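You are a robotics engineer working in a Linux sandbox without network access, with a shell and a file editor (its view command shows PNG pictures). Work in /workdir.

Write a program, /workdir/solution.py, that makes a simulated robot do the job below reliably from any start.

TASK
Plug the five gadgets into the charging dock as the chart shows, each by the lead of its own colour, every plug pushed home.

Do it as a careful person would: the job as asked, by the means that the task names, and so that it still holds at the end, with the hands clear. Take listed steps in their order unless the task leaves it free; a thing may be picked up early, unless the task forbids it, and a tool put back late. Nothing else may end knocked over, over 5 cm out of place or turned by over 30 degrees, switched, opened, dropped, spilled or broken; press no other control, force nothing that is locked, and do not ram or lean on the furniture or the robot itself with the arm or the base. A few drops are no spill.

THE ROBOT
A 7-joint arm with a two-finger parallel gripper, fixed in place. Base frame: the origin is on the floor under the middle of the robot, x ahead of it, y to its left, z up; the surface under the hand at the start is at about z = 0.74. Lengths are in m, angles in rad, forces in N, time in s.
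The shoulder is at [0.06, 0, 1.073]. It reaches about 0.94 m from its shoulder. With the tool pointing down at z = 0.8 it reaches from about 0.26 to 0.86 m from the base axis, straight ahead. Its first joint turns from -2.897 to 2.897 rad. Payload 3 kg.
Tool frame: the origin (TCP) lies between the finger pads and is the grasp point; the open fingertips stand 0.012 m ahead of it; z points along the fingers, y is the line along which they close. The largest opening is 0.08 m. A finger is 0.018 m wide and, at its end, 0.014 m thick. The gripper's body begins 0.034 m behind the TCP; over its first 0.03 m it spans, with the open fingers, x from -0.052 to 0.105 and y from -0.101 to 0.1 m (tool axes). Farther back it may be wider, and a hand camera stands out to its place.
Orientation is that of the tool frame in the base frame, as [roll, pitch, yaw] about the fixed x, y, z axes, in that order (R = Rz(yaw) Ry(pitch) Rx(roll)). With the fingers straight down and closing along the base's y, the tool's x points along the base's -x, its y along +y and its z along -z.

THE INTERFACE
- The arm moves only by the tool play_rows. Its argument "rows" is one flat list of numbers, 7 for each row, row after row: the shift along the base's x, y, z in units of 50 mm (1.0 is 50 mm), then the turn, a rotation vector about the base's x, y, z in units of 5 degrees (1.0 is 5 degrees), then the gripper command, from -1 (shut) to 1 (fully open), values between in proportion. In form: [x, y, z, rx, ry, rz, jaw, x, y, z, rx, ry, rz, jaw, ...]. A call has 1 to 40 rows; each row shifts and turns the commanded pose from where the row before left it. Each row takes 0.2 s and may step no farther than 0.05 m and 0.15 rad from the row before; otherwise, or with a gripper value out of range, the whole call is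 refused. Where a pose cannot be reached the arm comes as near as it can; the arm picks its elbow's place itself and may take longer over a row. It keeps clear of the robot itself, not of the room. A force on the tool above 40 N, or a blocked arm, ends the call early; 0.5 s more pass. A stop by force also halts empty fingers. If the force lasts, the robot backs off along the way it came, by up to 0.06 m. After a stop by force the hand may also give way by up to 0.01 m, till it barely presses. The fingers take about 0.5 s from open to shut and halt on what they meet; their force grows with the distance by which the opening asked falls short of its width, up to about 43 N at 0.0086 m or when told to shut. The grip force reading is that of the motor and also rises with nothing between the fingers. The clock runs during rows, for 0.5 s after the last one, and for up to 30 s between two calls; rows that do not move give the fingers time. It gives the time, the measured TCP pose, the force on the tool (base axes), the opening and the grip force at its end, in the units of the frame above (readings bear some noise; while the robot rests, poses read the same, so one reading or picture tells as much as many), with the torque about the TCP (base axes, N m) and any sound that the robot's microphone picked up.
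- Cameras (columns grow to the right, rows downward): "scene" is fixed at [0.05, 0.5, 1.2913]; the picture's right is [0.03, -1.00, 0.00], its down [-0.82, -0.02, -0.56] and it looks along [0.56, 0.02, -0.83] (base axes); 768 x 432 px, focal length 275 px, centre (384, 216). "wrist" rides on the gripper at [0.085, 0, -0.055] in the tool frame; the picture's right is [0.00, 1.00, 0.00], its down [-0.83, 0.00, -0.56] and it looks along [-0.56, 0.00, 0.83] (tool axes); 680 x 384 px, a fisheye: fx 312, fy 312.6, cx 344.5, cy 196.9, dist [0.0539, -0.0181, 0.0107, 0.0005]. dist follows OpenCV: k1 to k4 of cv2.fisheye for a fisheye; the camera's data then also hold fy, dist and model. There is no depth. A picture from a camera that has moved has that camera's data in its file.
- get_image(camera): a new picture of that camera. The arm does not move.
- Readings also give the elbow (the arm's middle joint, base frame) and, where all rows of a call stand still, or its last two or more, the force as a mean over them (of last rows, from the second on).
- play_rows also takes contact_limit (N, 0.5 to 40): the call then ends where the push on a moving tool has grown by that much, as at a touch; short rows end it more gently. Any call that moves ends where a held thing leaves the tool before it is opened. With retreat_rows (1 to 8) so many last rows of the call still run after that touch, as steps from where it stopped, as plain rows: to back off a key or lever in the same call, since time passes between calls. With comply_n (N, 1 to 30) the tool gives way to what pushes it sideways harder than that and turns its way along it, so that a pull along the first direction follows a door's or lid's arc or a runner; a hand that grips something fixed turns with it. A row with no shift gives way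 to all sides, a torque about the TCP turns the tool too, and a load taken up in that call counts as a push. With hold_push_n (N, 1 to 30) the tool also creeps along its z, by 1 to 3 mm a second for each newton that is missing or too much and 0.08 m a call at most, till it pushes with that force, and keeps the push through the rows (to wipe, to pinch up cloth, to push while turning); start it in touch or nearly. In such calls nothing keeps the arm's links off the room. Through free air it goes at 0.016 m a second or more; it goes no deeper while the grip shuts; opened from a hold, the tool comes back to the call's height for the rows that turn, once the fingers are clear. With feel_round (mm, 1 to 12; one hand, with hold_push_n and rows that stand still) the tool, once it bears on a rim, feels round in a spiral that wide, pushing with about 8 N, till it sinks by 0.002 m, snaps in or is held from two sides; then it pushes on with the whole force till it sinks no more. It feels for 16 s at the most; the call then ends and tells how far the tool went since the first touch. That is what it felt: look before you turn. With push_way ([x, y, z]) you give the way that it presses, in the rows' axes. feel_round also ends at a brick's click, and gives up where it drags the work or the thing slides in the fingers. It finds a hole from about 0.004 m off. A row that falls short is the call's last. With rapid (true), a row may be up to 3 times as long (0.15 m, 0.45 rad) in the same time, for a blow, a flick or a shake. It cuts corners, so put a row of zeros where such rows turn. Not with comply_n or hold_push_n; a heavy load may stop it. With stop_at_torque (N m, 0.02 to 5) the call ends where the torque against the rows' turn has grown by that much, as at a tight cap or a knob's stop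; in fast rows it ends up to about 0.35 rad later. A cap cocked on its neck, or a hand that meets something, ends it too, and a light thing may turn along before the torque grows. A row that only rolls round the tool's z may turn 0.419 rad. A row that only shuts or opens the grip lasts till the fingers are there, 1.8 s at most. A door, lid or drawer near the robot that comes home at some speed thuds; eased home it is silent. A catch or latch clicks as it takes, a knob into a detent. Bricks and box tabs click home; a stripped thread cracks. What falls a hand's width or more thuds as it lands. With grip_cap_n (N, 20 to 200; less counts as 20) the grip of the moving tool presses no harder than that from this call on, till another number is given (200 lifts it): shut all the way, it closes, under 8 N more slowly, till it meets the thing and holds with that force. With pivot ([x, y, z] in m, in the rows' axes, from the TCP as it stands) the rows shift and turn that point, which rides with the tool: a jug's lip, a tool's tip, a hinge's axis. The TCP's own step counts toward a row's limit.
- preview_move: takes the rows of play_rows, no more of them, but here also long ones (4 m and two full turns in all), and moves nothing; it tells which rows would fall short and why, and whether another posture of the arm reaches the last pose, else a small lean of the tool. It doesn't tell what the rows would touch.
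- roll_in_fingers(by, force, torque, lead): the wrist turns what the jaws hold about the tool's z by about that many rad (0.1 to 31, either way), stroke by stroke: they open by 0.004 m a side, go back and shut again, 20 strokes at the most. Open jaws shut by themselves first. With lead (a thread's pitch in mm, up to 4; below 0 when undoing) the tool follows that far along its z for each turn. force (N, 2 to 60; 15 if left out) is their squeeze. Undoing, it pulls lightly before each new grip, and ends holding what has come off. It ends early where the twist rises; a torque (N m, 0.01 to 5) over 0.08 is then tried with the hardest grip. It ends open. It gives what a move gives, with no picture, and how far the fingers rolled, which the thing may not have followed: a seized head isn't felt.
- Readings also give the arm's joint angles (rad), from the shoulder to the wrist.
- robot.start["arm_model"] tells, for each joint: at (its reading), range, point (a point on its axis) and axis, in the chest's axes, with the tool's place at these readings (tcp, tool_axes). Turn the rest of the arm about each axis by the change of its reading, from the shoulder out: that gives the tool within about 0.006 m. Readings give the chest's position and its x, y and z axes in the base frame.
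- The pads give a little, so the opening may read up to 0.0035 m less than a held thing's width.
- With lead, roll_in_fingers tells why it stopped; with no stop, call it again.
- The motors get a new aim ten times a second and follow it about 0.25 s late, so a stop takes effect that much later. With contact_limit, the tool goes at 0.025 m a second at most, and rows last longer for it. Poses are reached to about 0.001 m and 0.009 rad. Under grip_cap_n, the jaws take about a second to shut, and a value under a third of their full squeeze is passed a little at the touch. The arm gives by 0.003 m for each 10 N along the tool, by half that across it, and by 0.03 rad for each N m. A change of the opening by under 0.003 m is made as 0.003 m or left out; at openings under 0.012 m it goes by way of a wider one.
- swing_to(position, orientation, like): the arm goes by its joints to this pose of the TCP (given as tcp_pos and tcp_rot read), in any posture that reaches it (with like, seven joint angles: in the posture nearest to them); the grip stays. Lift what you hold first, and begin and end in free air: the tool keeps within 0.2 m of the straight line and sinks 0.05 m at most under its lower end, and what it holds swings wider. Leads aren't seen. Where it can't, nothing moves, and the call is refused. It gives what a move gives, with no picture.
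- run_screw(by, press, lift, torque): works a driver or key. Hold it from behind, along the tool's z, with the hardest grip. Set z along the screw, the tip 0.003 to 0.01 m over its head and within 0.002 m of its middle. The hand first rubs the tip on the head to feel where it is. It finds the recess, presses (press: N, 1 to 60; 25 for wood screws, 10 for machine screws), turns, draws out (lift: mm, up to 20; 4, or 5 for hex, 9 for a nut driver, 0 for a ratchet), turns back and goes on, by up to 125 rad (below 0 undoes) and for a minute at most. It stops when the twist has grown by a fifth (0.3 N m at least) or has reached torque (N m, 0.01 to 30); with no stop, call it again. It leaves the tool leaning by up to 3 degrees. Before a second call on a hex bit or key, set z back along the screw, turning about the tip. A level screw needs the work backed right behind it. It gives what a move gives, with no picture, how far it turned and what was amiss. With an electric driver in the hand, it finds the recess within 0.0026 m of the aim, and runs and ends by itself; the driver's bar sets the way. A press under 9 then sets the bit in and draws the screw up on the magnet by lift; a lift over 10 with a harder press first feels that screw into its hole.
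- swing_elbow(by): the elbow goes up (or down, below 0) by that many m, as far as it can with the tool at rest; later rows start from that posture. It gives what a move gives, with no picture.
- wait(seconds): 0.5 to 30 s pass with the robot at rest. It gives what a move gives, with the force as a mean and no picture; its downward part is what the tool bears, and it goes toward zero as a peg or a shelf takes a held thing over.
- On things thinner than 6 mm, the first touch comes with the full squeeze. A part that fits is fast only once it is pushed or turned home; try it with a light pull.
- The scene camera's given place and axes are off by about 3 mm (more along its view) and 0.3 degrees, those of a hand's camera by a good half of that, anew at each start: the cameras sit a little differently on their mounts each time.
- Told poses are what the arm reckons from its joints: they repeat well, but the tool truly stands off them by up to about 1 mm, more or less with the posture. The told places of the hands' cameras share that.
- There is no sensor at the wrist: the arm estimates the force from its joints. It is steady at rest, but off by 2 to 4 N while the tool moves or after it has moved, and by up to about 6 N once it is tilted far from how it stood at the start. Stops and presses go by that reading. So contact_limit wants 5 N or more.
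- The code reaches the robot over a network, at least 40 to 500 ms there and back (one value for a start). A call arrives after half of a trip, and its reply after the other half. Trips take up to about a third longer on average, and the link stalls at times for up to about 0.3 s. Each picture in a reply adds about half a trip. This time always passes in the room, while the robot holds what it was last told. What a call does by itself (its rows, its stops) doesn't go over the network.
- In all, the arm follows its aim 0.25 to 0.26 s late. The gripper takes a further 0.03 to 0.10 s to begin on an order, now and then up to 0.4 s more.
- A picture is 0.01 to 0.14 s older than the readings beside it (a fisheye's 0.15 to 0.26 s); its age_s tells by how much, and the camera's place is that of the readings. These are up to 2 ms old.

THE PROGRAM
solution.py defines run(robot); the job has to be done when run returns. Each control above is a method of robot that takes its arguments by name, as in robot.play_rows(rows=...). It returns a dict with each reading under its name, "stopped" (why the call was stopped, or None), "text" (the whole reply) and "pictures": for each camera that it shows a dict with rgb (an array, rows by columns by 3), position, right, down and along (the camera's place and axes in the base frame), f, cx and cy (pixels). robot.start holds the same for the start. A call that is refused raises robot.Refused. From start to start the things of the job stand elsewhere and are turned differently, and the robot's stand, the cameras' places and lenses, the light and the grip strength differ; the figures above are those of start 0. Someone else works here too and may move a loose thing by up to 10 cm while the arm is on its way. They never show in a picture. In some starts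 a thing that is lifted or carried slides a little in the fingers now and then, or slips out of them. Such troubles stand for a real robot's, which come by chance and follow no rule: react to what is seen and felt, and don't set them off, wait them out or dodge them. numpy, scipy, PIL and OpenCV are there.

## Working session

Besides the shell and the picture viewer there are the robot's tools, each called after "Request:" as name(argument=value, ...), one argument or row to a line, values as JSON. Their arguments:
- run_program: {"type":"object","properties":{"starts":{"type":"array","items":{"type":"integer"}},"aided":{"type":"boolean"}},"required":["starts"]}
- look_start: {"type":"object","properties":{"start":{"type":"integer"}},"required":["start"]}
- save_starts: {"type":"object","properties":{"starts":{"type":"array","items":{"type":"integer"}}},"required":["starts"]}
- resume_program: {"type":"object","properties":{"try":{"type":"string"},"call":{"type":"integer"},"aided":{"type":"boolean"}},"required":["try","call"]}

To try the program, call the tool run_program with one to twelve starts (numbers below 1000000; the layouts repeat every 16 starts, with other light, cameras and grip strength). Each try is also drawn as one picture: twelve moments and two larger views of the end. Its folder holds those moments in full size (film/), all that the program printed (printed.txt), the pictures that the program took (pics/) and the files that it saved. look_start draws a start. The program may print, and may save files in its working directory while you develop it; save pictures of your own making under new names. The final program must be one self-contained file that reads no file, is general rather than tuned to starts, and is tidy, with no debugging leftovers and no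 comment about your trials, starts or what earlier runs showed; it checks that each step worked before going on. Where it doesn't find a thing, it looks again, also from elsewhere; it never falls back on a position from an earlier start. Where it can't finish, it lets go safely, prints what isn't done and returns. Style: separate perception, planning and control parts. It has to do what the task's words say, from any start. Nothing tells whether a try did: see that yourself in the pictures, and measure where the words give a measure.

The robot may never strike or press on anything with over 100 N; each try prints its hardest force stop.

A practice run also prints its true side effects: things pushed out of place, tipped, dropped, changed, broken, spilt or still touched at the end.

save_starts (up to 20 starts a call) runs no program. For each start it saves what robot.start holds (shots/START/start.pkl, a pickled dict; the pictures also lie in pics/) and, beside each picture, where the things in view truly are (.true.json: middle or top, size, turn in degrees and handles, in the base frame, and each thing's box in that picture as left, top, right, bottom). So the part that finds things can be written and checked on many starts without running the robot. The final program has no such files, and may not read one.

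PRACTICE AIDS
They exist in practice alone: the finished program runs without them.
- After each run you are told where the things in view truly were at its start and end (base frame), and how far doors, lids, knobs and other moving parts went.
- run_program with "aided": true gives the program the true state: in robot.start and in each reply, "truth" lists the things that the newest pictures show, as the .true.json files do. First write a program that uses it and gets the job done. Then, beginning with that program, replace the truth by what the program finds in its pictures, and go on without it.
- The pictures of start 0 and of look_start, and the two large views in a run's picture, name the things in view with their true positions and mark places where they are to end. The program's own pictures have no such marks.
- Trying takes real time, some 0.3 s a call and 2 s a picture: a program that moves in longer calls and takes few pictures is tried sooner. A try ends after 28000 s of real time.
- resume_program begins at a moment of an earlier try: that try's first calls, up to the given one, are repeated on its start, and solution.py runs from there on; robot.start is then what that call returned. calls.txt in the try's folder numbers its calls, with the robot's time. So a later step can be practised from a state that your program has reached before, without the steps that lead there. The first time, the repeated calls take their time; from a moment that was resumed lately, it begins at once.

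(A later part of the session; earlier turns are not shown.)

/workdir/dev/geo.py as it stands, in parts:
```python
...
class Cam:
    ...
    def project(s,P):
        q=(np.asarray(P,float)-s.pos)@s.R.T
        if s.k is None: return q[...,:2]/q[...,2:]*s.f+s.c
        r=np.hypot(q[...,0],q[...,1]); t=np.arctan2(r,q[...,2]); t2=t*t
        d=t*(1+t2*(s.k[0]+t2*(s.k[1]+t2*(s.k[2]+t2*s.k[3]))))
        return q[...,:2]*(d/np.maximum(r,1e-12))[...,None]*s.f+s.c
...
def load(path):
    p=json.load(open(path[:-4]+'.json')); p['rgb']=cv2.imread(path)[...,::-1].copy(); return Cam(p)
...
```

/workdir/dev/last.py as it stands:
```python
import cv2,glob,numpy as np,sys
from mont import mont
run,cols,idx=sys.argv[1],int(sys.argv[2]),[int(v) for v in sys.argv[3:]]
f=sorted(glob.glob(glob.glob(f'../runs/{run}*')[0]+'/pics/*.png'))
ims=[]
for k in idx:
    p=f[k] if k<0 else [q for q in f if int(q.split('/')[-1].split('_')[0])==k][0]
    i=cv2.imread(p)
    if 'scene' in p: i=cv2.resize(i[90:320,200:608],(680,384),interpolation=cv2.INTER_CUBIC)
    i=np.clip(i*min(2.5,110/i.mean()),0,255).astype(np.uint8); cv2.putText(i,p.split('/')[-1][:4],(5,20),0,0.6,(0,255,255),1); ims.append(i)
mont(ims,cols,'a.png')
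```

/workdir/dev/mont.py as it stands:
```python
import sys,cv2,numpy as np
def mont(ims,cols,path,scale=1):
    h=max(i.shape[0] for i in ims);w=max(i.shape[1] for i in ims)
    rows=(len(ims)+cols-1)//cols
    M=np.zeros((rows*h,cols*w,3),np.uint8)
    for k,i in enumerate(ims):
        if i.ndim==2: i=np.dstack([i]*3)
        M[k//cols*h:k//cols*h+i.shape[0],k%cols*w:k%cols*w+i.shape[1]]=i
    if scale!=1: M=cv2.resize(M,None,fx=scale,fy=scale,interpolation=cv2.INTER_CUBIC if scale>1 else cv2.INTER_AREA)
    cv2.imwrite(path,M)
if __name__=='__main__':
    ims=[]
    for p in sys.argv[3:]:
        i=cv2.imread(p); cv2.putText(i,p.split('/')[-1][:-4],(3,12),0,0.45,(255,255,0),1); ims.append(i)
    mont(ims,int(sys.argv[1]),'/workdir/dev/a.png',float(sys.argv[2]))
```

Request:
resume_program(
  try="017_start0",
  call=207,
  aided=true,
)

```text
start 0: the program ran to its end; ended at 353 s after 97 calls; force stops 0; side effects: none; picture: runs/019_start0/film.png
truly, at the start (base frame, m): red lead middle [0.278, 0.75, 0.742]; wide red plug middle [0.317, 0.641, 0.744], turned 37.0 degrees; small red plug middle [0.354, 0.662, 0.745], turned -69.0 degrees; green lead middle [0.581, 0.187, 0.742]; wide green plug middle [0.497, 0.266, 0.744], turned -110.0 degrees; small green plug middle [0.532, 0.29, 0.744], turned 124.0 degrees; blue lead middle [0.259, 0.536, 0.743]; wide blue plug middle [0.318, 0.437, 0.744], turned 20.0 degrees; small blue plug middle [0.348, 0.467, 0.744], turned -56.0 degrees; pink lead middle [0.187, 0.64, 0.742]; wide pink plug middle [0.267, 0.556, 0.744], turned -26.0 degrees; small pink plug middle [0.291, 0.591, 0.744], turned -36.0 degrees; yellow lead middle [0.561, 0.315, 0.742]; wide yellow plug middle [0.45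, 0.351, 0.744], turned 142.0 degrees; small yellow plug middle [0.474, 0.385, 0.744], turned 143.0 degrees; music player middle [0.529, 0.557, 0.798], turned -45.0 degrees
truly, at the end (base frame, m): red lead middle [0.278, 0.75, 0.742]; wide red plug middle [0.317, 0.641, 0.744], turned 37.0 degrees; small red plug middle [0.354, 0.662, 0.745], turned -69.0 degrees; green lead middle [0.581, 0.187, 0.742]; wide green plug middle [0.497, 0.266, 0.744], turned -110.0 degrees; small green plug middle [0.532, 0.29, 0.744], turned 124.0 degrees; blue lead middle [0.51, 0.579, 0.832]; wide blue plug middle [0.473, 0.501, 0.785], turned 45.0 degrees; small blue plug middle [0.529, 0.557, 0.861], turned -134.0 degrees; pink lead middle [0.187, 0.64, 0.742]; wide pink plug middle [0.267, 0.556, 0.744], turned -39.0 degrees; small pink plug middle [0.291, 0.591, 0.744], turned -36.0 degrees; yellow lead middle [0.561, 0.315, 0.742]; wide yellow plug middle [0.45, 0.351, 0.744], turned 142.0 degrees; small yellow plug middle [0.474, 0.385, 0.744], turned 143.0 degrees; music player middle [0.529, 0.557, 0.798], turned -45.0 degrees
3. ]
-4.5 1 [-5.1 0.8](-4.5 0.6 -0.7 F4) [-0.5  0.3 -3.3]
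-4.5 1.5 [-4.6 1.8](-4.7 1.6 -0.5 F5) [-0.6  0.  -3.5]
-4.5 2 [-4.9 2.6](-4.9 2.5 0.1 F5) [-0.6  0.1 -4.1]
('[-4.9 0.6](-4.7 0.7 -0.3 F4)', np.float64(-0.300000000000078))
0.8796 at [-4.6  1.2 -0.7] F [ 0.1 -1.   5. ] None []
0.8786 at [-4.3  1.1 -1.1] F [-0.4 -1.1  6.8] None []
0.8776 at [-4.2  1.1 -1.2] F [ 0.4 -1.6  8.3] None []
0.8766 at [-4.1  2.  -1.4] F [ 0.4 -1.6  9.3] None []
0.8756 at [-3.7  1.1 -2.8] F [ 0.6 -1.2  8.7] None []
0.8746 at [-3.8  1.1 -2.8] F [ 0.5 -1.2  8.7] None []
0.8736 at [-3.8  1.4 -3. ] F [ 1.5 -1.1 10.3] None []
0.8726 at [-4.   2.1 -3.1] F [ 1.6 -1.1 11.2] None []
0.8716 at [-3.9  1.6 -6.4] F [ 0.1 -0.6  9. ] None ['heard: snap']
0.8706 at [-4.   2.  -6.4] F [ 0.8 -1.  11.9] None []
0.8696 at [-4.   2.  -6.4] F [ 0.8 -0.8 11.8] None []
0.8686 at [-3.9  1.8 -6.5] F [-0.4 -0.9 13.3] None []
0.8676 at [-4.   2.3 -6.4] F [ 0.2 -1.1 14.9] None []
0.8666 at [-3.9  2.2 -6.4] F [ 0.6 -1.6 18.5] None []
0.8656 at [-4.   2.  -6.5] F [ 0.3 -1.3 17.8] None []
0.8646 at [-4.   2.5 -6.5] F [-0.6 -1.3 19.6] None []
[('small blue plug', [0.531, 0.559, 0.861], 2, [0.841, 0.88]), ('music player', [0.53, 0.558, 0.798], 1, [0.748, 0.848])]
go [0.5349 0.5521 0.8781] err mm [ 0.4 -0.8  2.1] deg [-0. -0. -0.] None F [0.1, -0.2, 0.2] w 0.007 q [ 0.45  0.84  0.48  1.43 -0.1   0.94 -1.51] t 343.6
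go [0.5349 0.5521 0.8781] err mm [ 0.5 -0.7  2.5] deg [-0. -0. -0.] None F [-0.1, -0.2, 1.4] w 0.0199 q [ 0.45  0.84  0.48  1.43 -0.1   0.94 -1.51] t 345.3
[('small blue plug', [0.529, 0.557, 0.861], 1, [0.841, 0.88]), ('music player', [0.529, 0.557, 0.798], 0, [0.748, 0.848])]
go [0.5349 0.5521 0.9181] err mm [ 0.2 -0.4  2.3] deg [-0. -0. -0.] None F [0.7, -0.5, 1.1] w 0.0199 q [ 0.44  0.78  0.5   1.42 -0.09  1.   -1.51] t 347.2
[('small blue plug', [0.529, 0.557, 0.861], 1, [0.841, 0.88]), ('music player', [0.529, 0.557, 0.798], 0, [0.748, 0.848])]
go [0.5349 0.5521 1.0181] err mm [ 0.6 -0.1  2.1] deg [-0. -0. -0.] None F [0.1, -0.7, 0.6] w 0.0199 q [ 0.43  0.68  0.53  1.32 -0.06  1.19 -1.49] t 349.3
[('small blue plug', [0.529, 0.557, 0.861], 1, [0.841, 0.88]), ('music player', [0.529, 0.557, 0.798], 0, [0.748, 0.848])]
go [0.4641 0.4814 1.0181] err mm [ 0.8 -0.4  1.8] deg [ 0.1  0.4 -0.2] None F [-1.0, -0.2, 1.4] w 0.0199 q [ 0.62  0.3   0.27  1.82 -0.08  1.04  0.14] t 352.8
[('small blue plug', [0.529, 0.557, 0.861], 1, [0.841, 0.88]), ('music player', [0.529, 0.557, 0.798], 0, [0.748, 0.848])]
```

```bash
cd /workdir; cat runs/019_start0/printed.txt | cut -c1-200; cd dev; python3 last.py 019 2 -6 -5 -4 -3 -2 -1
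```

```text
[0.5378 0.5483 0.8846] 21.1
-7 0 [-6.9 -0.3](-7.1 1.2 0.3 F8) [-1.  -0.7 -4.3]
-6 0 [-5.8 -0.3](-5.4 0.8 0.0 F8) [-1.3 -0.2 -4. ]
-5.5 0 [-6.2 -0.3](-6.1 0.4 0.2 F6) [-0.5 -0.2 -4.2]
-5 0 [-4.5 0.1](-4.5 1.3 -0.9 F6) [-1.  -0.2 -3.1]
-4.5 0 [-3.9 0.1](-3.9 1.1 -0.7 F5) [-0.8 -0.1 -3.3]
-4 0 [-4.0 -0.8](-3.7 -0.1 -0.8 F5) [-0.9  0.1 -3.2]
-3.5 0 [-3.2 0.2](-3.3 0.8 -0.7 F5) [-0.5 -0.2 -3.3]
-3 0 [-3.1 0.1](-3.0 0.6 -0.7 F5) [-0.5  0.2 -3.3]
-2.5 0 [-2.5 -0.1](-2.6 0.5 0.3 F6) [-0.6 -0.3 -4.3]
-2 0 [-1.9 0.4](-2.1 0.8 0.1 F6) [-0.8 -0.7 -4.1]
-4.5 -1.5 [-5.0 -1.2](-4.7 -0.5 -0.7 F4) [-1.  -0.5 -3.3]
-4.5 -1 [-4.0 -0.8](-4.1 -0.3 -0.8 F5) [-0.8 -0.  -3.2]
-4.5 -0.5 [-5.2 0.1](-4.7 0.4 -0.5 F4) [-0.9 -0.1 -3.5]
-4.5 0.5 [-4.4 0.4](-4.3 0.8 -1.0 F4) [-0.5 -0.  -3. ]
-4.5 1 [-5.1 0.8](-4.5 0.6 -0.7 F4) [-0.5  0.3 -3.3]
-4.5 1.5 [-4.6 1.8](-4.7 1.6 -0.5 F5) [-0.6  0.  -3.5]
-4.5 2 [-4.9 2.6](-4.9 2.5 0.1 F5) [-0.6  0.1 -4.1]
('[-4.9 0.6](-4.7 0.7 -0.3 F4)', np.float64(-0.300000000000078))
0.8796 at [-4.6  1.2 -0.7] F [ 0.1 -1.   5. ] None []
0.8786 at [-4.3  1.1 -1.1] F [-0.4 -1.1  6.8] None []
0.8776 at [-4.2  1.1 -1.2] F [ 0.4 -1.6  8.3] None []
0.8766 at [-4.1  2.  -1.4] F [ 0.4 -1.6  9.3] None []
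0.8756 at [-3.7  1.1 -2.8] F [ 0.6 -1.2  8.7] None []
0.8746 at [-3.8  1.1 -2.8] F [ 0.5 -1.2  8.7] None []
0.8736 at [-3.8  1.4 -3. ] F [ 1.5 -1.1 10.3] None []
0.8726 at [-4.   2.1 -3.1] F [ 1.6 -1.1 11.2] None []
0.8716 at [-3.9  1.6 -6.4] F [ 0.1 -0.6  9. ] None ['heard: snap']
0.8706 at [-4.   2.  -6.4] F [ 0.8 -1.  11.9] None []
0.8696 at [-4.   2.  -6.4] F [ 0.8 -0.8 11.8] None []
0.8686 at [-3.9  1.8 -6.5] F [-0.4 -0.9 13.3] None []
0.8676 at [-4.   2.3 -6.4] F [ 0.2 -1.1 14.9] None []
0.8666 at [-3.9  2.2 -6.4] F [ 0.6 -1.6 18.5] None []
0.8656 at [-4.   2.  -6.5] F [ 0.3 -1.3 17.8] None []
0.8646 at [-4.   2.5 -6.5] F [-0.6 -1.3 19.6] None []
[('small blue plug', [0.531, 0.559, 0.861], 2, [0.841, 0.88]), ('music player', [0.53, 0.558, 0.798], 1, [0.748, 0.848])]
go [0.5349 0.5521 0.8781] err mm [ 0.4 -0.8  2.1] deg [-0. -0. -0.] None F [0.1, -0.2, 0.2] w 0.007 q [ 0.45  0.84  0.48  1.43 -0.1   0.94 -1.51] t 343.6
go [0.5349 0.5521 0.8781] err mm [ 0.5 -0.7  2.5] deg [-0. -0. -0.] None F [-0.1, -0.2, 1.4] w 0.0199 q [ 0.45  0.84  0.48  1.43 -0.1   0.94 -1.51] t 345.3
[('small blue plug', [0.529, 0.557, 0.861], 1, [0.841, 0.88]), ('music player', [0.529, 0.557, 0.798], 0, [0.748, 0.848])]
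go [0.5349 0.5521 0.9181] err mm [ 0.2 -0.4  2.3] deg [-0. -0. -0.] None F [0.7, -0.5, 1.1] w 0.0199 q [ 0.44  0.78  0.5   1.42 -0.09  1.   -1.51] t 347.2
[('small blue plug', [0.529, 0.557, 0.861], 1, [0.841, 0.88]), ('music player', [0.529, 0.557, 0.798], 0, [0.748, 0.848])]
go [0.5349 0.5521 1.0181] err mm [ 0.6 -0.1  2.1] deg [-0. -0. -0.] None F [0.1, -0.7, 0.6] w 0.0199 q [ 0.43  0.68  0.53  1.32 -0.06  1.19 -1.49] t 349.3
[('small blue plug', [0.529, 0.557, 0.861], 1, [0.841, 0.88]), ('music player', [0.529, 0.557, 0.798], 0, [0.748, 0.848])]
go [0.4641 0.4814 1.0181] err mm [ 0.8 -0.4  1.8] deg [ 0.1  0.4 -0.2] None F [-1.0, -0.2, 1.4] w 0.0199 q [ 0.62  0.3   0.27  1.82 -0.08  1.04  0.14] t 352.8
[('small blue plug', [0.529, 0.557, 0.861], 1, [0.841, 0.88]), ('music player', [0.529, 0.557, 0.798], 0, [0.748, 0.848])]
```

View /workdir/dev/a.png

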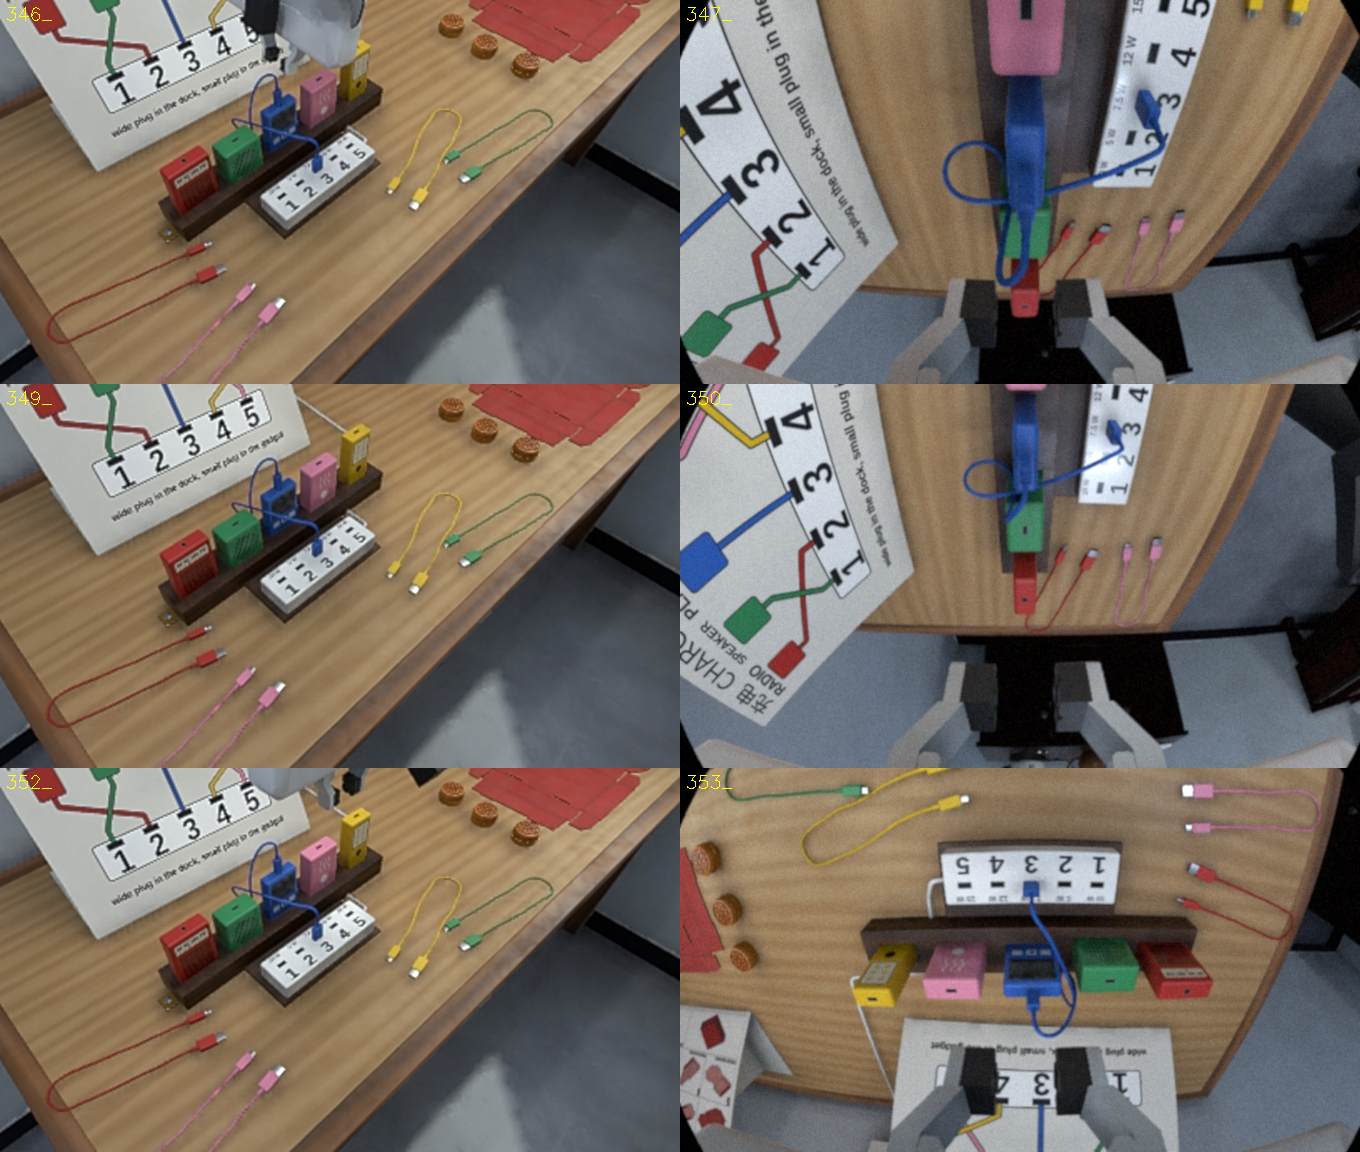

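```bash
cd /workdir/dev; cat > col.py <<'EOF'
from geo import *
import json
dock=pickle.load(open('dock16.pkl','rb'))
C=['red','green','blue','pink','yellow']
def samp(c,P,r=1):
    u,v=np.round(c.project(P)).astype(int)
    if not(r<u<c.rgb.shape[1]-r-1 and r<v<c.rgb.shape[0]-r-1): return None
    return np.median(c.rgb[v-r:v+r+1,u-r:u+r+1].reshape(-1,3),0)
for s in range(16):
    c=load(f'../shots/{s}/pics/000_wrist.png'); T=json.load(open(f'../shots/{s}/pics/000_wrist.true.json'))['things']
    b=dock[s][1]; y=np.radians(b[1]); d=np.array([np.cos(y),np.sin(y),0]); n=np.array([-d[1],d[0],0]); S=np.array([b[2],b[3],0.7736])
    w=[samp(c,S+d*k*0.034+n*-0.006) for k in (-1.5,-.5,.5,1.5)]; w=[x for x in w if x is not None]
    w=np.max(w,0) if w else None
    wood=samp(c,S-n*0.08-[0,0,0.0336],4)
    out={}
    for t in T:
        if t['name'].startswith('wide'):
            v=samp(c,np.array(t['centre'])+[0,0,0.003])
            if v is not None: out[t['name'].split()[1][0]]=v.astype(int).tolist()
    print(s,'white',w,'wood',wood,out)
EOF
python3 col.py; python3 - <<'EOF'
import cv2,glob
from mont import mont
mont([cv2.imread(f'../shots/{s}/pics/000_wrist.png') for s in range(16)],4,'a.png',0.65)
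EOF
```

```text
0 white [191. 199. 205.] wood [139. 115.  88.] {'r': [135, 46, 46], 'g': [70, 124, 92], 'b': [49, 84, 158], 'y': [186, 159, 66]}
1 white [197. 200. 205.] wood [156. 127.  91.] {'r': [156, 45, 43], 'g': [79, 148, 106], 'b': [58, 101, 187], 'p': [202, 129, 158], 'y': [219, 186, 52]}
2 white [224. 208. 195.] wood [151. 111.  72.] {'r': [154, 43, 34], 'g': [72, 126, 81], 'b': [54, 88, 151], 'p': [204, 120, 136], 'y': [209, 163, 50]}
3 white [202. 200. 198.] wood [143. 109.  73.] {'r': [149, 45, 41], 'g': [57, 117, 77], 'b': [45, 83, 155], 'p': [191, 117, 140], 'y': [193, 158, 43]}
4 white [186. 190. 194.] wood [130. 103.  73.] {'r': [136, 43, 38], 'g': [57, 108, 77], 'b': [48, 80, 148], 'p': [163, 103, 126], 'y': [175, 147, 44]}
5 white [162. 160. 158.] wood [115.  88.  60.] {'r': [125, 44, 41], 'g': [50, 100, 68], 'y': [148, 120, 40]}
6 white [189. 189. 188.] wood [124.  98.  67.] {'r': [134, 46, 42], 'g': [50, 107, 73], 'b': [34, 70, 135], 'p': [163, 103, 126], 'y': [171, 146, 40]}
7 white [181. 176. 172.] wood [125.  96.  65.] {'r': [126, 39, 34], 'g': [61, 102, 68], 'b': [47, 74, 133], 'p': [165, 102, 120], 'y': [169, 136, 49]}
8 white [211. 219. 228.] wood [141. 116.  85.] {'r': [153, 57, 56], 'g': [62, 121, 91], 'b': [56, 93, 176], 'p': [188, 123, 157], 'y': [188, 165, 67]}
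9 white [189. 182. 178.] wood [129.  97.  67.] {'r': [130, 39, 35], 'g': [56, 97, 67], 'b': [44, 70, 128], 'p': [172, 105, 124], 'y': [178, 142, 38]}
10 white [235. 225. 208.] wood [164. 124.  77.] {'g': [72, 143, 89], 'y': [234, 187, 53]}
11 white [210. 217. 221.] wood [149. 123.  89.] {'r': [155, 57, 53], 'g': [61, 131, 91], 'b': [49, 90, 171], 'p': [193, 127, 158], 'y': [202, 176, 57]}
12 white [218. 226. 246.] wood [152. 127.  97.] {'r': [154, 56, 58], 'g': [68, 142, 106], 'b': [48, 95, 197], 'p': [152, 111, 141], 'y': [207, 183, 70]}
13 white [164. 168. 173.] wood [110.  90.  67.] {'r': [121, 50, 50], 'g': [59, 110, 87], 'b': [45, 77, 148], 'p': [156, 102, 127], 'y': [160, 136, 39]}
14 white [232. 231. 233.] wood [153. 122.  91.] {'g': [81, 140, 102], 'y': [230, 193, 78]}
15 white [152. 162. 168.] wood [104.  90.  69.] {'r': [110, 45, 46], 'g': [67, 121, 100], 'b': [42, 65, 121], 'p': [131, 87, 113], 'y': [157, 141, 53]}
```

View /workdir/dev/a.png

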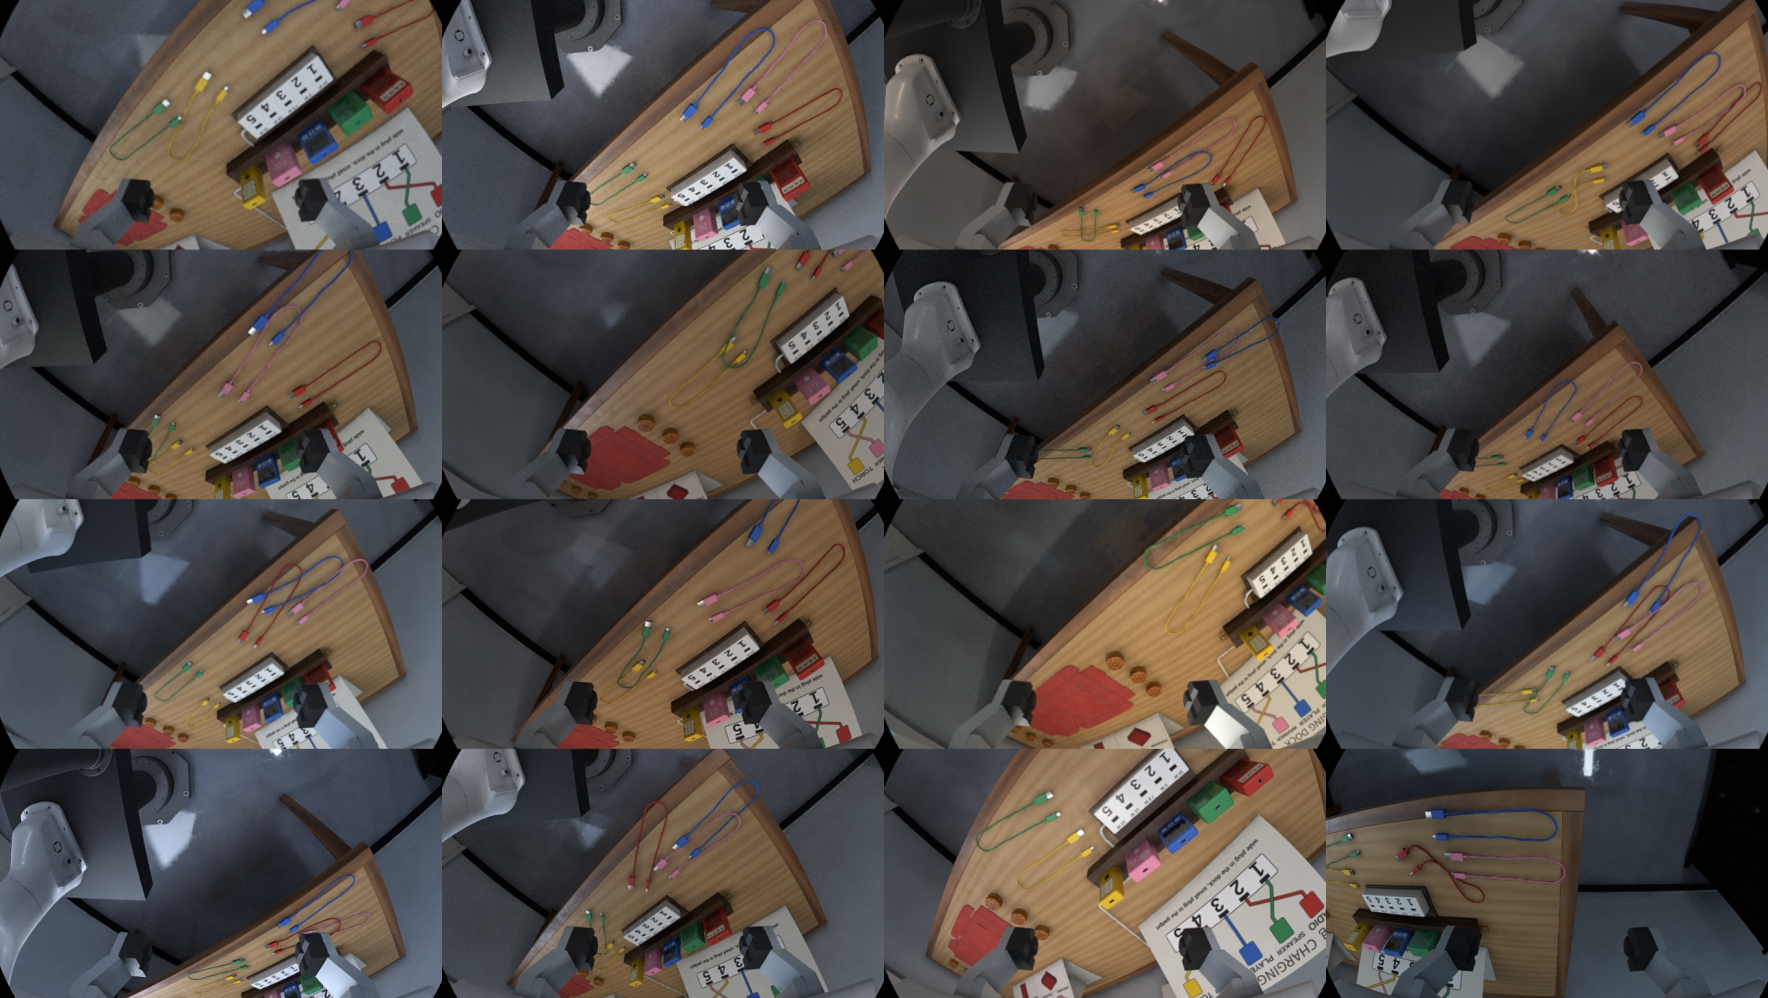

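```bash
mkdir -p /workdir/src; cd /workdir/src; cat > a_head.py <<'EOF'
"""Plug five gadgets into a charging dock, each by the lead of its own colour, as a chart shows.

A plug lies flat but has to go in upright. So each one is picked up with a leaning hand, stood on its
tip on the table and turned in the fingers till it points almost along them, and then tapped into its
socket and pushed home. The wide plug of a lead goes first, then the small one.

Parts: geometry and models of the things, perception, planning, control, and the job itself.
"""
from dataclasses import dataclass, field

import cv2
import numpy as np
from scipy.optimize import least_squares
from scipy.spatial.transform import Rotation

# ======================================================================================================
# Geometry and models
# ======================================================================================================

UP = np.array([0.0, 0.0, 1.0])
TABLE_Z = 0.74                                  # as told for the robot; measured later on

# The dock, from the middle of its third slot: along the row of slots, toward the back, up.
SLOT_PITCH = 0.034
SLOT_SIZE = (0.0131, 0.0055)
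DOCK_HEIGHT = 0.0336
DOCK_TOP = (-0.088, 0.088, -0.034, 0.020)
DIGIT_ROW = -0.021

# Shares of red, green and blue in a colour, once the dock's top is made grey.
COLOURS = {"red": (0.60, 0.205, 0.195), "green": (0.235, 0.455, 0.31), "blue": (0.18, 0.295, 0.525),
           "pink": (0.417, 0.264, 0.319), "yellow": (0.477, 0.395, 0.128)}
BACKGROUNDS = ((0.43, 0.337, 0.233), (0.333, 0.333, 0.334), (0.475, 0.31, 0.215), (0.30, 0.33, 0.37),
               (0.39, 0.32, 0.29))


@dataclass(frozen=True)
class Shape:
    """A kind of plug. Its own axes: x toward the tip, y across its width, z through its thickness."""
    length: float
    width: float
    thickness: float
    tip: float
    tip_width: float
    tip_thickness: float


WIDE = Shape(0.0255, 0.016, 0.0086, 0.012, 0.012, 0.0045)
SMALL_FLAT = Shape(0.0235, 0.012, 0.008, 0.007, 0.0083, 0.0026)
SMALL_ROUND = Shape(0.0235, 0.010, 0.010, 0.010, 0.004, 0.004)
BOOT = 0.0085


def unit(v):
    v = np.asarray(v, float)
    return v / np.linalg.norm(v)


def level(v):
    """The horizontal direction of v."""
    return unit([v[0], v[1], 0.0])


def turn(rotvec):
    return Rotation.from_rotvec(rotvec).as_matrix()


def turn_between(r_from, r_to):
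    return Rotation.from_matrix(r_to @ r_from.T).as_rotvec()


def tool_axes(heading, lean=0.0):
    """Tool axes with x toward heading and the fingers down, swung toward heading by lean (degrees)."""
    h, t = level(heading), np.radians(lean)
    x, z = h * np.cos(t) + UP * np.sin(t), h * np.sin(t) - UP * np.cos(t)
    return np.column_stack([x, np.cross(z, x), z])


@dataclass
class Site:
    """The dock's frame: origin in its third slot, 'along' from slot 1 to 5, 'back' toward the gadgets."""
    origin: np.ndarray
    yaw: float

    @property
    def along(self):
        return np.array([np.cos(self.yaw), np.sin(self.yaw), 0.0])

    @property
    def back(self):
        return np.cross(UP, self.along)

    @property
    def table(self):
        return self.origin[2] - DOCK_HEIGHT

    def at(self, along, back, height):
        """A point by its place in this frame and its height over the table."""
        return self.origin + along * self.along + back * self.back + (height - DOCK_HEIGHT) * UP

    def local(self, points):
        return (np.asarray(points) - self.at(0, 0, 0)) @ np.column_stack([self.along, self.back, UP])

    def heading(self, degrees):
        """A horizontal direction: 0 is to the front, 90 along the slots, -90 the other way."""
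        a = np.radians(degrees)
        return np.sin(a) * self.along - np.cos(a) * self.back

    def slot(self, number):
        return self.at((number - 3) * SLOT_PITCH, 0, DOCK_HEIGHT)


@dataclass
class Plug:
    """A plug as it was seen: the middle of its body and its axes."""
    shape: Shape
    centre: np.ndarray
    axes: np.ndarray
    misfit: float = 0.0

    @property
    def axis(self):
        return self.axes[:, 0]


EOF
cat > b_cam.py <<'EOF'
# ======================================================================================================
# Perception
# ======================================================================================================

@dataclass
class Lens:
    """What is learnt about the wrist camera: its offset and turn on its mount, and what white looks like."""
    mount: np.ndarray = field(default_factory=lambda: np.zeros(6))
    white: np.ndarray = field(default_factory=lambda: np.full(3, 200.0))


class View:
    """A picture with its camera."""

    def __init__(self, picture, lens=None):
        self.rgb = np.ascontiguousarray(picture["rgb"])
        u, _, vt = np.linalg.svd(np.array([picture["right"], picture["down"], picture["along"]], float))
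        self.told_place, self.told_axes = np.array(picture["position"], float), u @ vt
        self.focal = np.array([picture["f"], picture.get("fy", picture["f"])], float)
        self.middle = np.array([picture["cx"], picture["cy"]], float)
        self.dist = np.array(picture["dist"], float) if picture.get("model") == "fisheye" else None
        self.use(lens or Lens())

    def use(self, lens):
        self.lens, self.maps = lens, {}
        self.place = self.told_place + lens.mount[:3] @ self.told_axes
        self.axes = turn(lens.mount[3:]) @ self.told_axes

    def _bend(self, angle):
        a2, k = angle * angle, self.dist
        return 1 + a2 * (k[0] + a2 * (k[1] + a2 * (k[2] + a2 * k[3])))

    def project(self, points):
        q = (np.asarray(points, float) - self.place) @ self.axes.T
        if self.dist is None:
            return q[..., :2] / np.maximum(q[..., 2:], 1e-6) * self.focal + self.middle
        r = np.hypot(q[..., 0], q[..., 1])
        angle = np.arctan2(r, q[..., 2])
        return q[..., :2] * (angle * self._bend(angle) / np.maximum(r, 1e-12))[..., None] * self.focal + self.middle

    def ray(self, pixels):
        m = (np.asarray(pixels, float) - self.middle) / self.focal
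        r = np.hypot(m[..., 0], m[..., 1])
        angle = np.arctan(r)
        if self.dist is not None:
            for _ in range(12):
                angle = r / self._bend(angle)
        q = np.concatenate([m * (np.sin(angle) / np.maximum(r, 1e-12))[..., None], np.cos(angle)[..., None]], -1)
        return q @ self.axes

    def on_plane(self, pixels, point, normal=UP):
        ray = self.ray(pixels)
        return self.place + ray * (((point - self.place) @ normal) / (ray @ normal))[..., None]

    def shows(self, points, margin=4):
        p = self.project(points)
        h, w = self.rgb.shape[:2]
        return (p[..., 0] > margin) & (p[..., 0] < w - 1 - margin) & (p[..., 1] > margin) & (p[..., 1] < h - 1 - margin)

    def sample(self, image, points):
        """The image at a two-dimensional array of points in the room; zero outside the picture."""
        p = self.project(points).astype(np.float32)
        return cv2.remap(image, p[..., 0], p[..., 1], cv2.INTER_LINEAR)

    def _balanced(self):
        if "balanced" not in self.maps:
            smooth = cv2.GaussianBlur(self.rgb.astype(np.float32), (0, 0), 0.7)
            self.maps["balanced"] = smooth / self.lens.white.astype(np.float32)
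        return self.maps["balanced"]

    @property
    def light(self):
        """Brightness; the dock's top is about 1."""
        return self._balanced().mean(2)

    def colour(self, name):
        """How much each pixel is of this colour rather than of any other or of the room, 0 to 1."""
        if name not in self.maps:
            shares = self._balanced() + np.float32(0.012)
            shares = shares / shares.sum(2, keepdims=True)
            own, result = np.array(COLOURS[name]), np.ones(self.rgb.shape[:2], np.float32)
            for other in [c for n, c in COLOURS.items() if n != name] + list(BACKGROUNDS):
                step = (own - other) / ((own - other) @ (own - other))
                result = np.minimum(result, shares @ step.astype(np.float32) - np.float32(step @ other))
            self.maps[name] = np.clip((result - 0.5) * 1.7 + 0.5, 0, 1)
        return self.maps[name]


def sheet(centre, right, up, half_width, half_height, step):
    """A grid of points on a plane, laid out like a picture of it."""
    nx, ny = int(round(half_width / step)), int(round(half_height / step))
    x, y = np.meshgrid(np.arange(-nx, nx + 1) * step, np.arange(ny, -ny - 1, -1) * step)
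    return centre + x[..., None] * right + y[..., None] * up


def meeting_point(views, pixels):
    """Where the rays through these pixels meet, and by how much the worst of them misses."""
    across = [np.eye(3) - np.outer(r, r) for r in (v.ray(p) for v, p in zip(views, pixels))]
    point = np.linalg.lstsq(sum(across), sum(a @ v.place for a, v in zip(across, views)), rcond=None)[0]
    return point, max(np.linalg.norm(a @ (point - v.place)) for a, v in zip(across, views))


EOF
cd ../dev; cat > lib.py <<'EOF'
import sys,glob,json,pickle,cv2,numpy as np,os
from mont import mont
np.set_printoptions(precision=4,suppress=True,linewidth=200)
_src=''.join(open(f).read() for f in sorted(glob.glob('/workdir/src/[a-y]_*.py')))
open('/workdir/dev/_all.py','w').write(_src)
from _all import *
def loadv(path,lens=None):
    p=json.load(open(path[:-4]+'.json')); p['rgb']=cv2.imread(path)[...,::-1].copy(); return View(p,lens)
def pics(run,cam='wrist'): return sorted(glob.glob(glob.glob(f'/workdir/runs/{run}*')[0]+f'/pics/*_{cam}.png'),key=lambda p:int(p.split('/')[-1].split('_')[0]))
PAL={'red':(0,0,255),'green':(0,255,0),'blue':(255,60,0),'pink':(255,100,255),'yellow':(0,255,255)}
def colmap(v):
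    o=np.repeat((v.light*60)[...,None],3,2)
    for k,c in PAL.items(): m=v.colour(k)[...,None]; o=o*(1-m)+m*np.array(c)
    return o.clip(0,255).astype(np.uint8)
def bright(v): return np.ascontiguousarray((v.rgb/v.lens.white*230).clip(0,255).astype(np.uint8)[...,::-1])
EOF
python3 - <<'EOF'
from lib import *
L=Lens(white=np.array([191.,199,205]))
f=pics('019')[-1:]+pics('016')[-9:-8]+pics('017')[-2:-1]
vs=[loadv(p,L) for p in f]+[loadv('../shots/15/pics/000_wrist.png',Lens(white=np.array([152.,162,168]))),loadv('../shots/14/pics/000_wrist.png',Lens(white=np.array([232.,231,233]))),loadv('../shots/12/pics/000_wrist.png',Lens(white=np.array([218.,226,246])))]
v=loadv(pics('007')[1]); w=np.percentile(v.rgb.reshape(-1,3),99,axis=0); print(w); v.use(Lens(white=w)); vs.append(v)
mont([colmap(v) for v in vs]+[bright(vs[-1])],2,'a.png')
EOF
```

```text
[150. 159. 163.]
```

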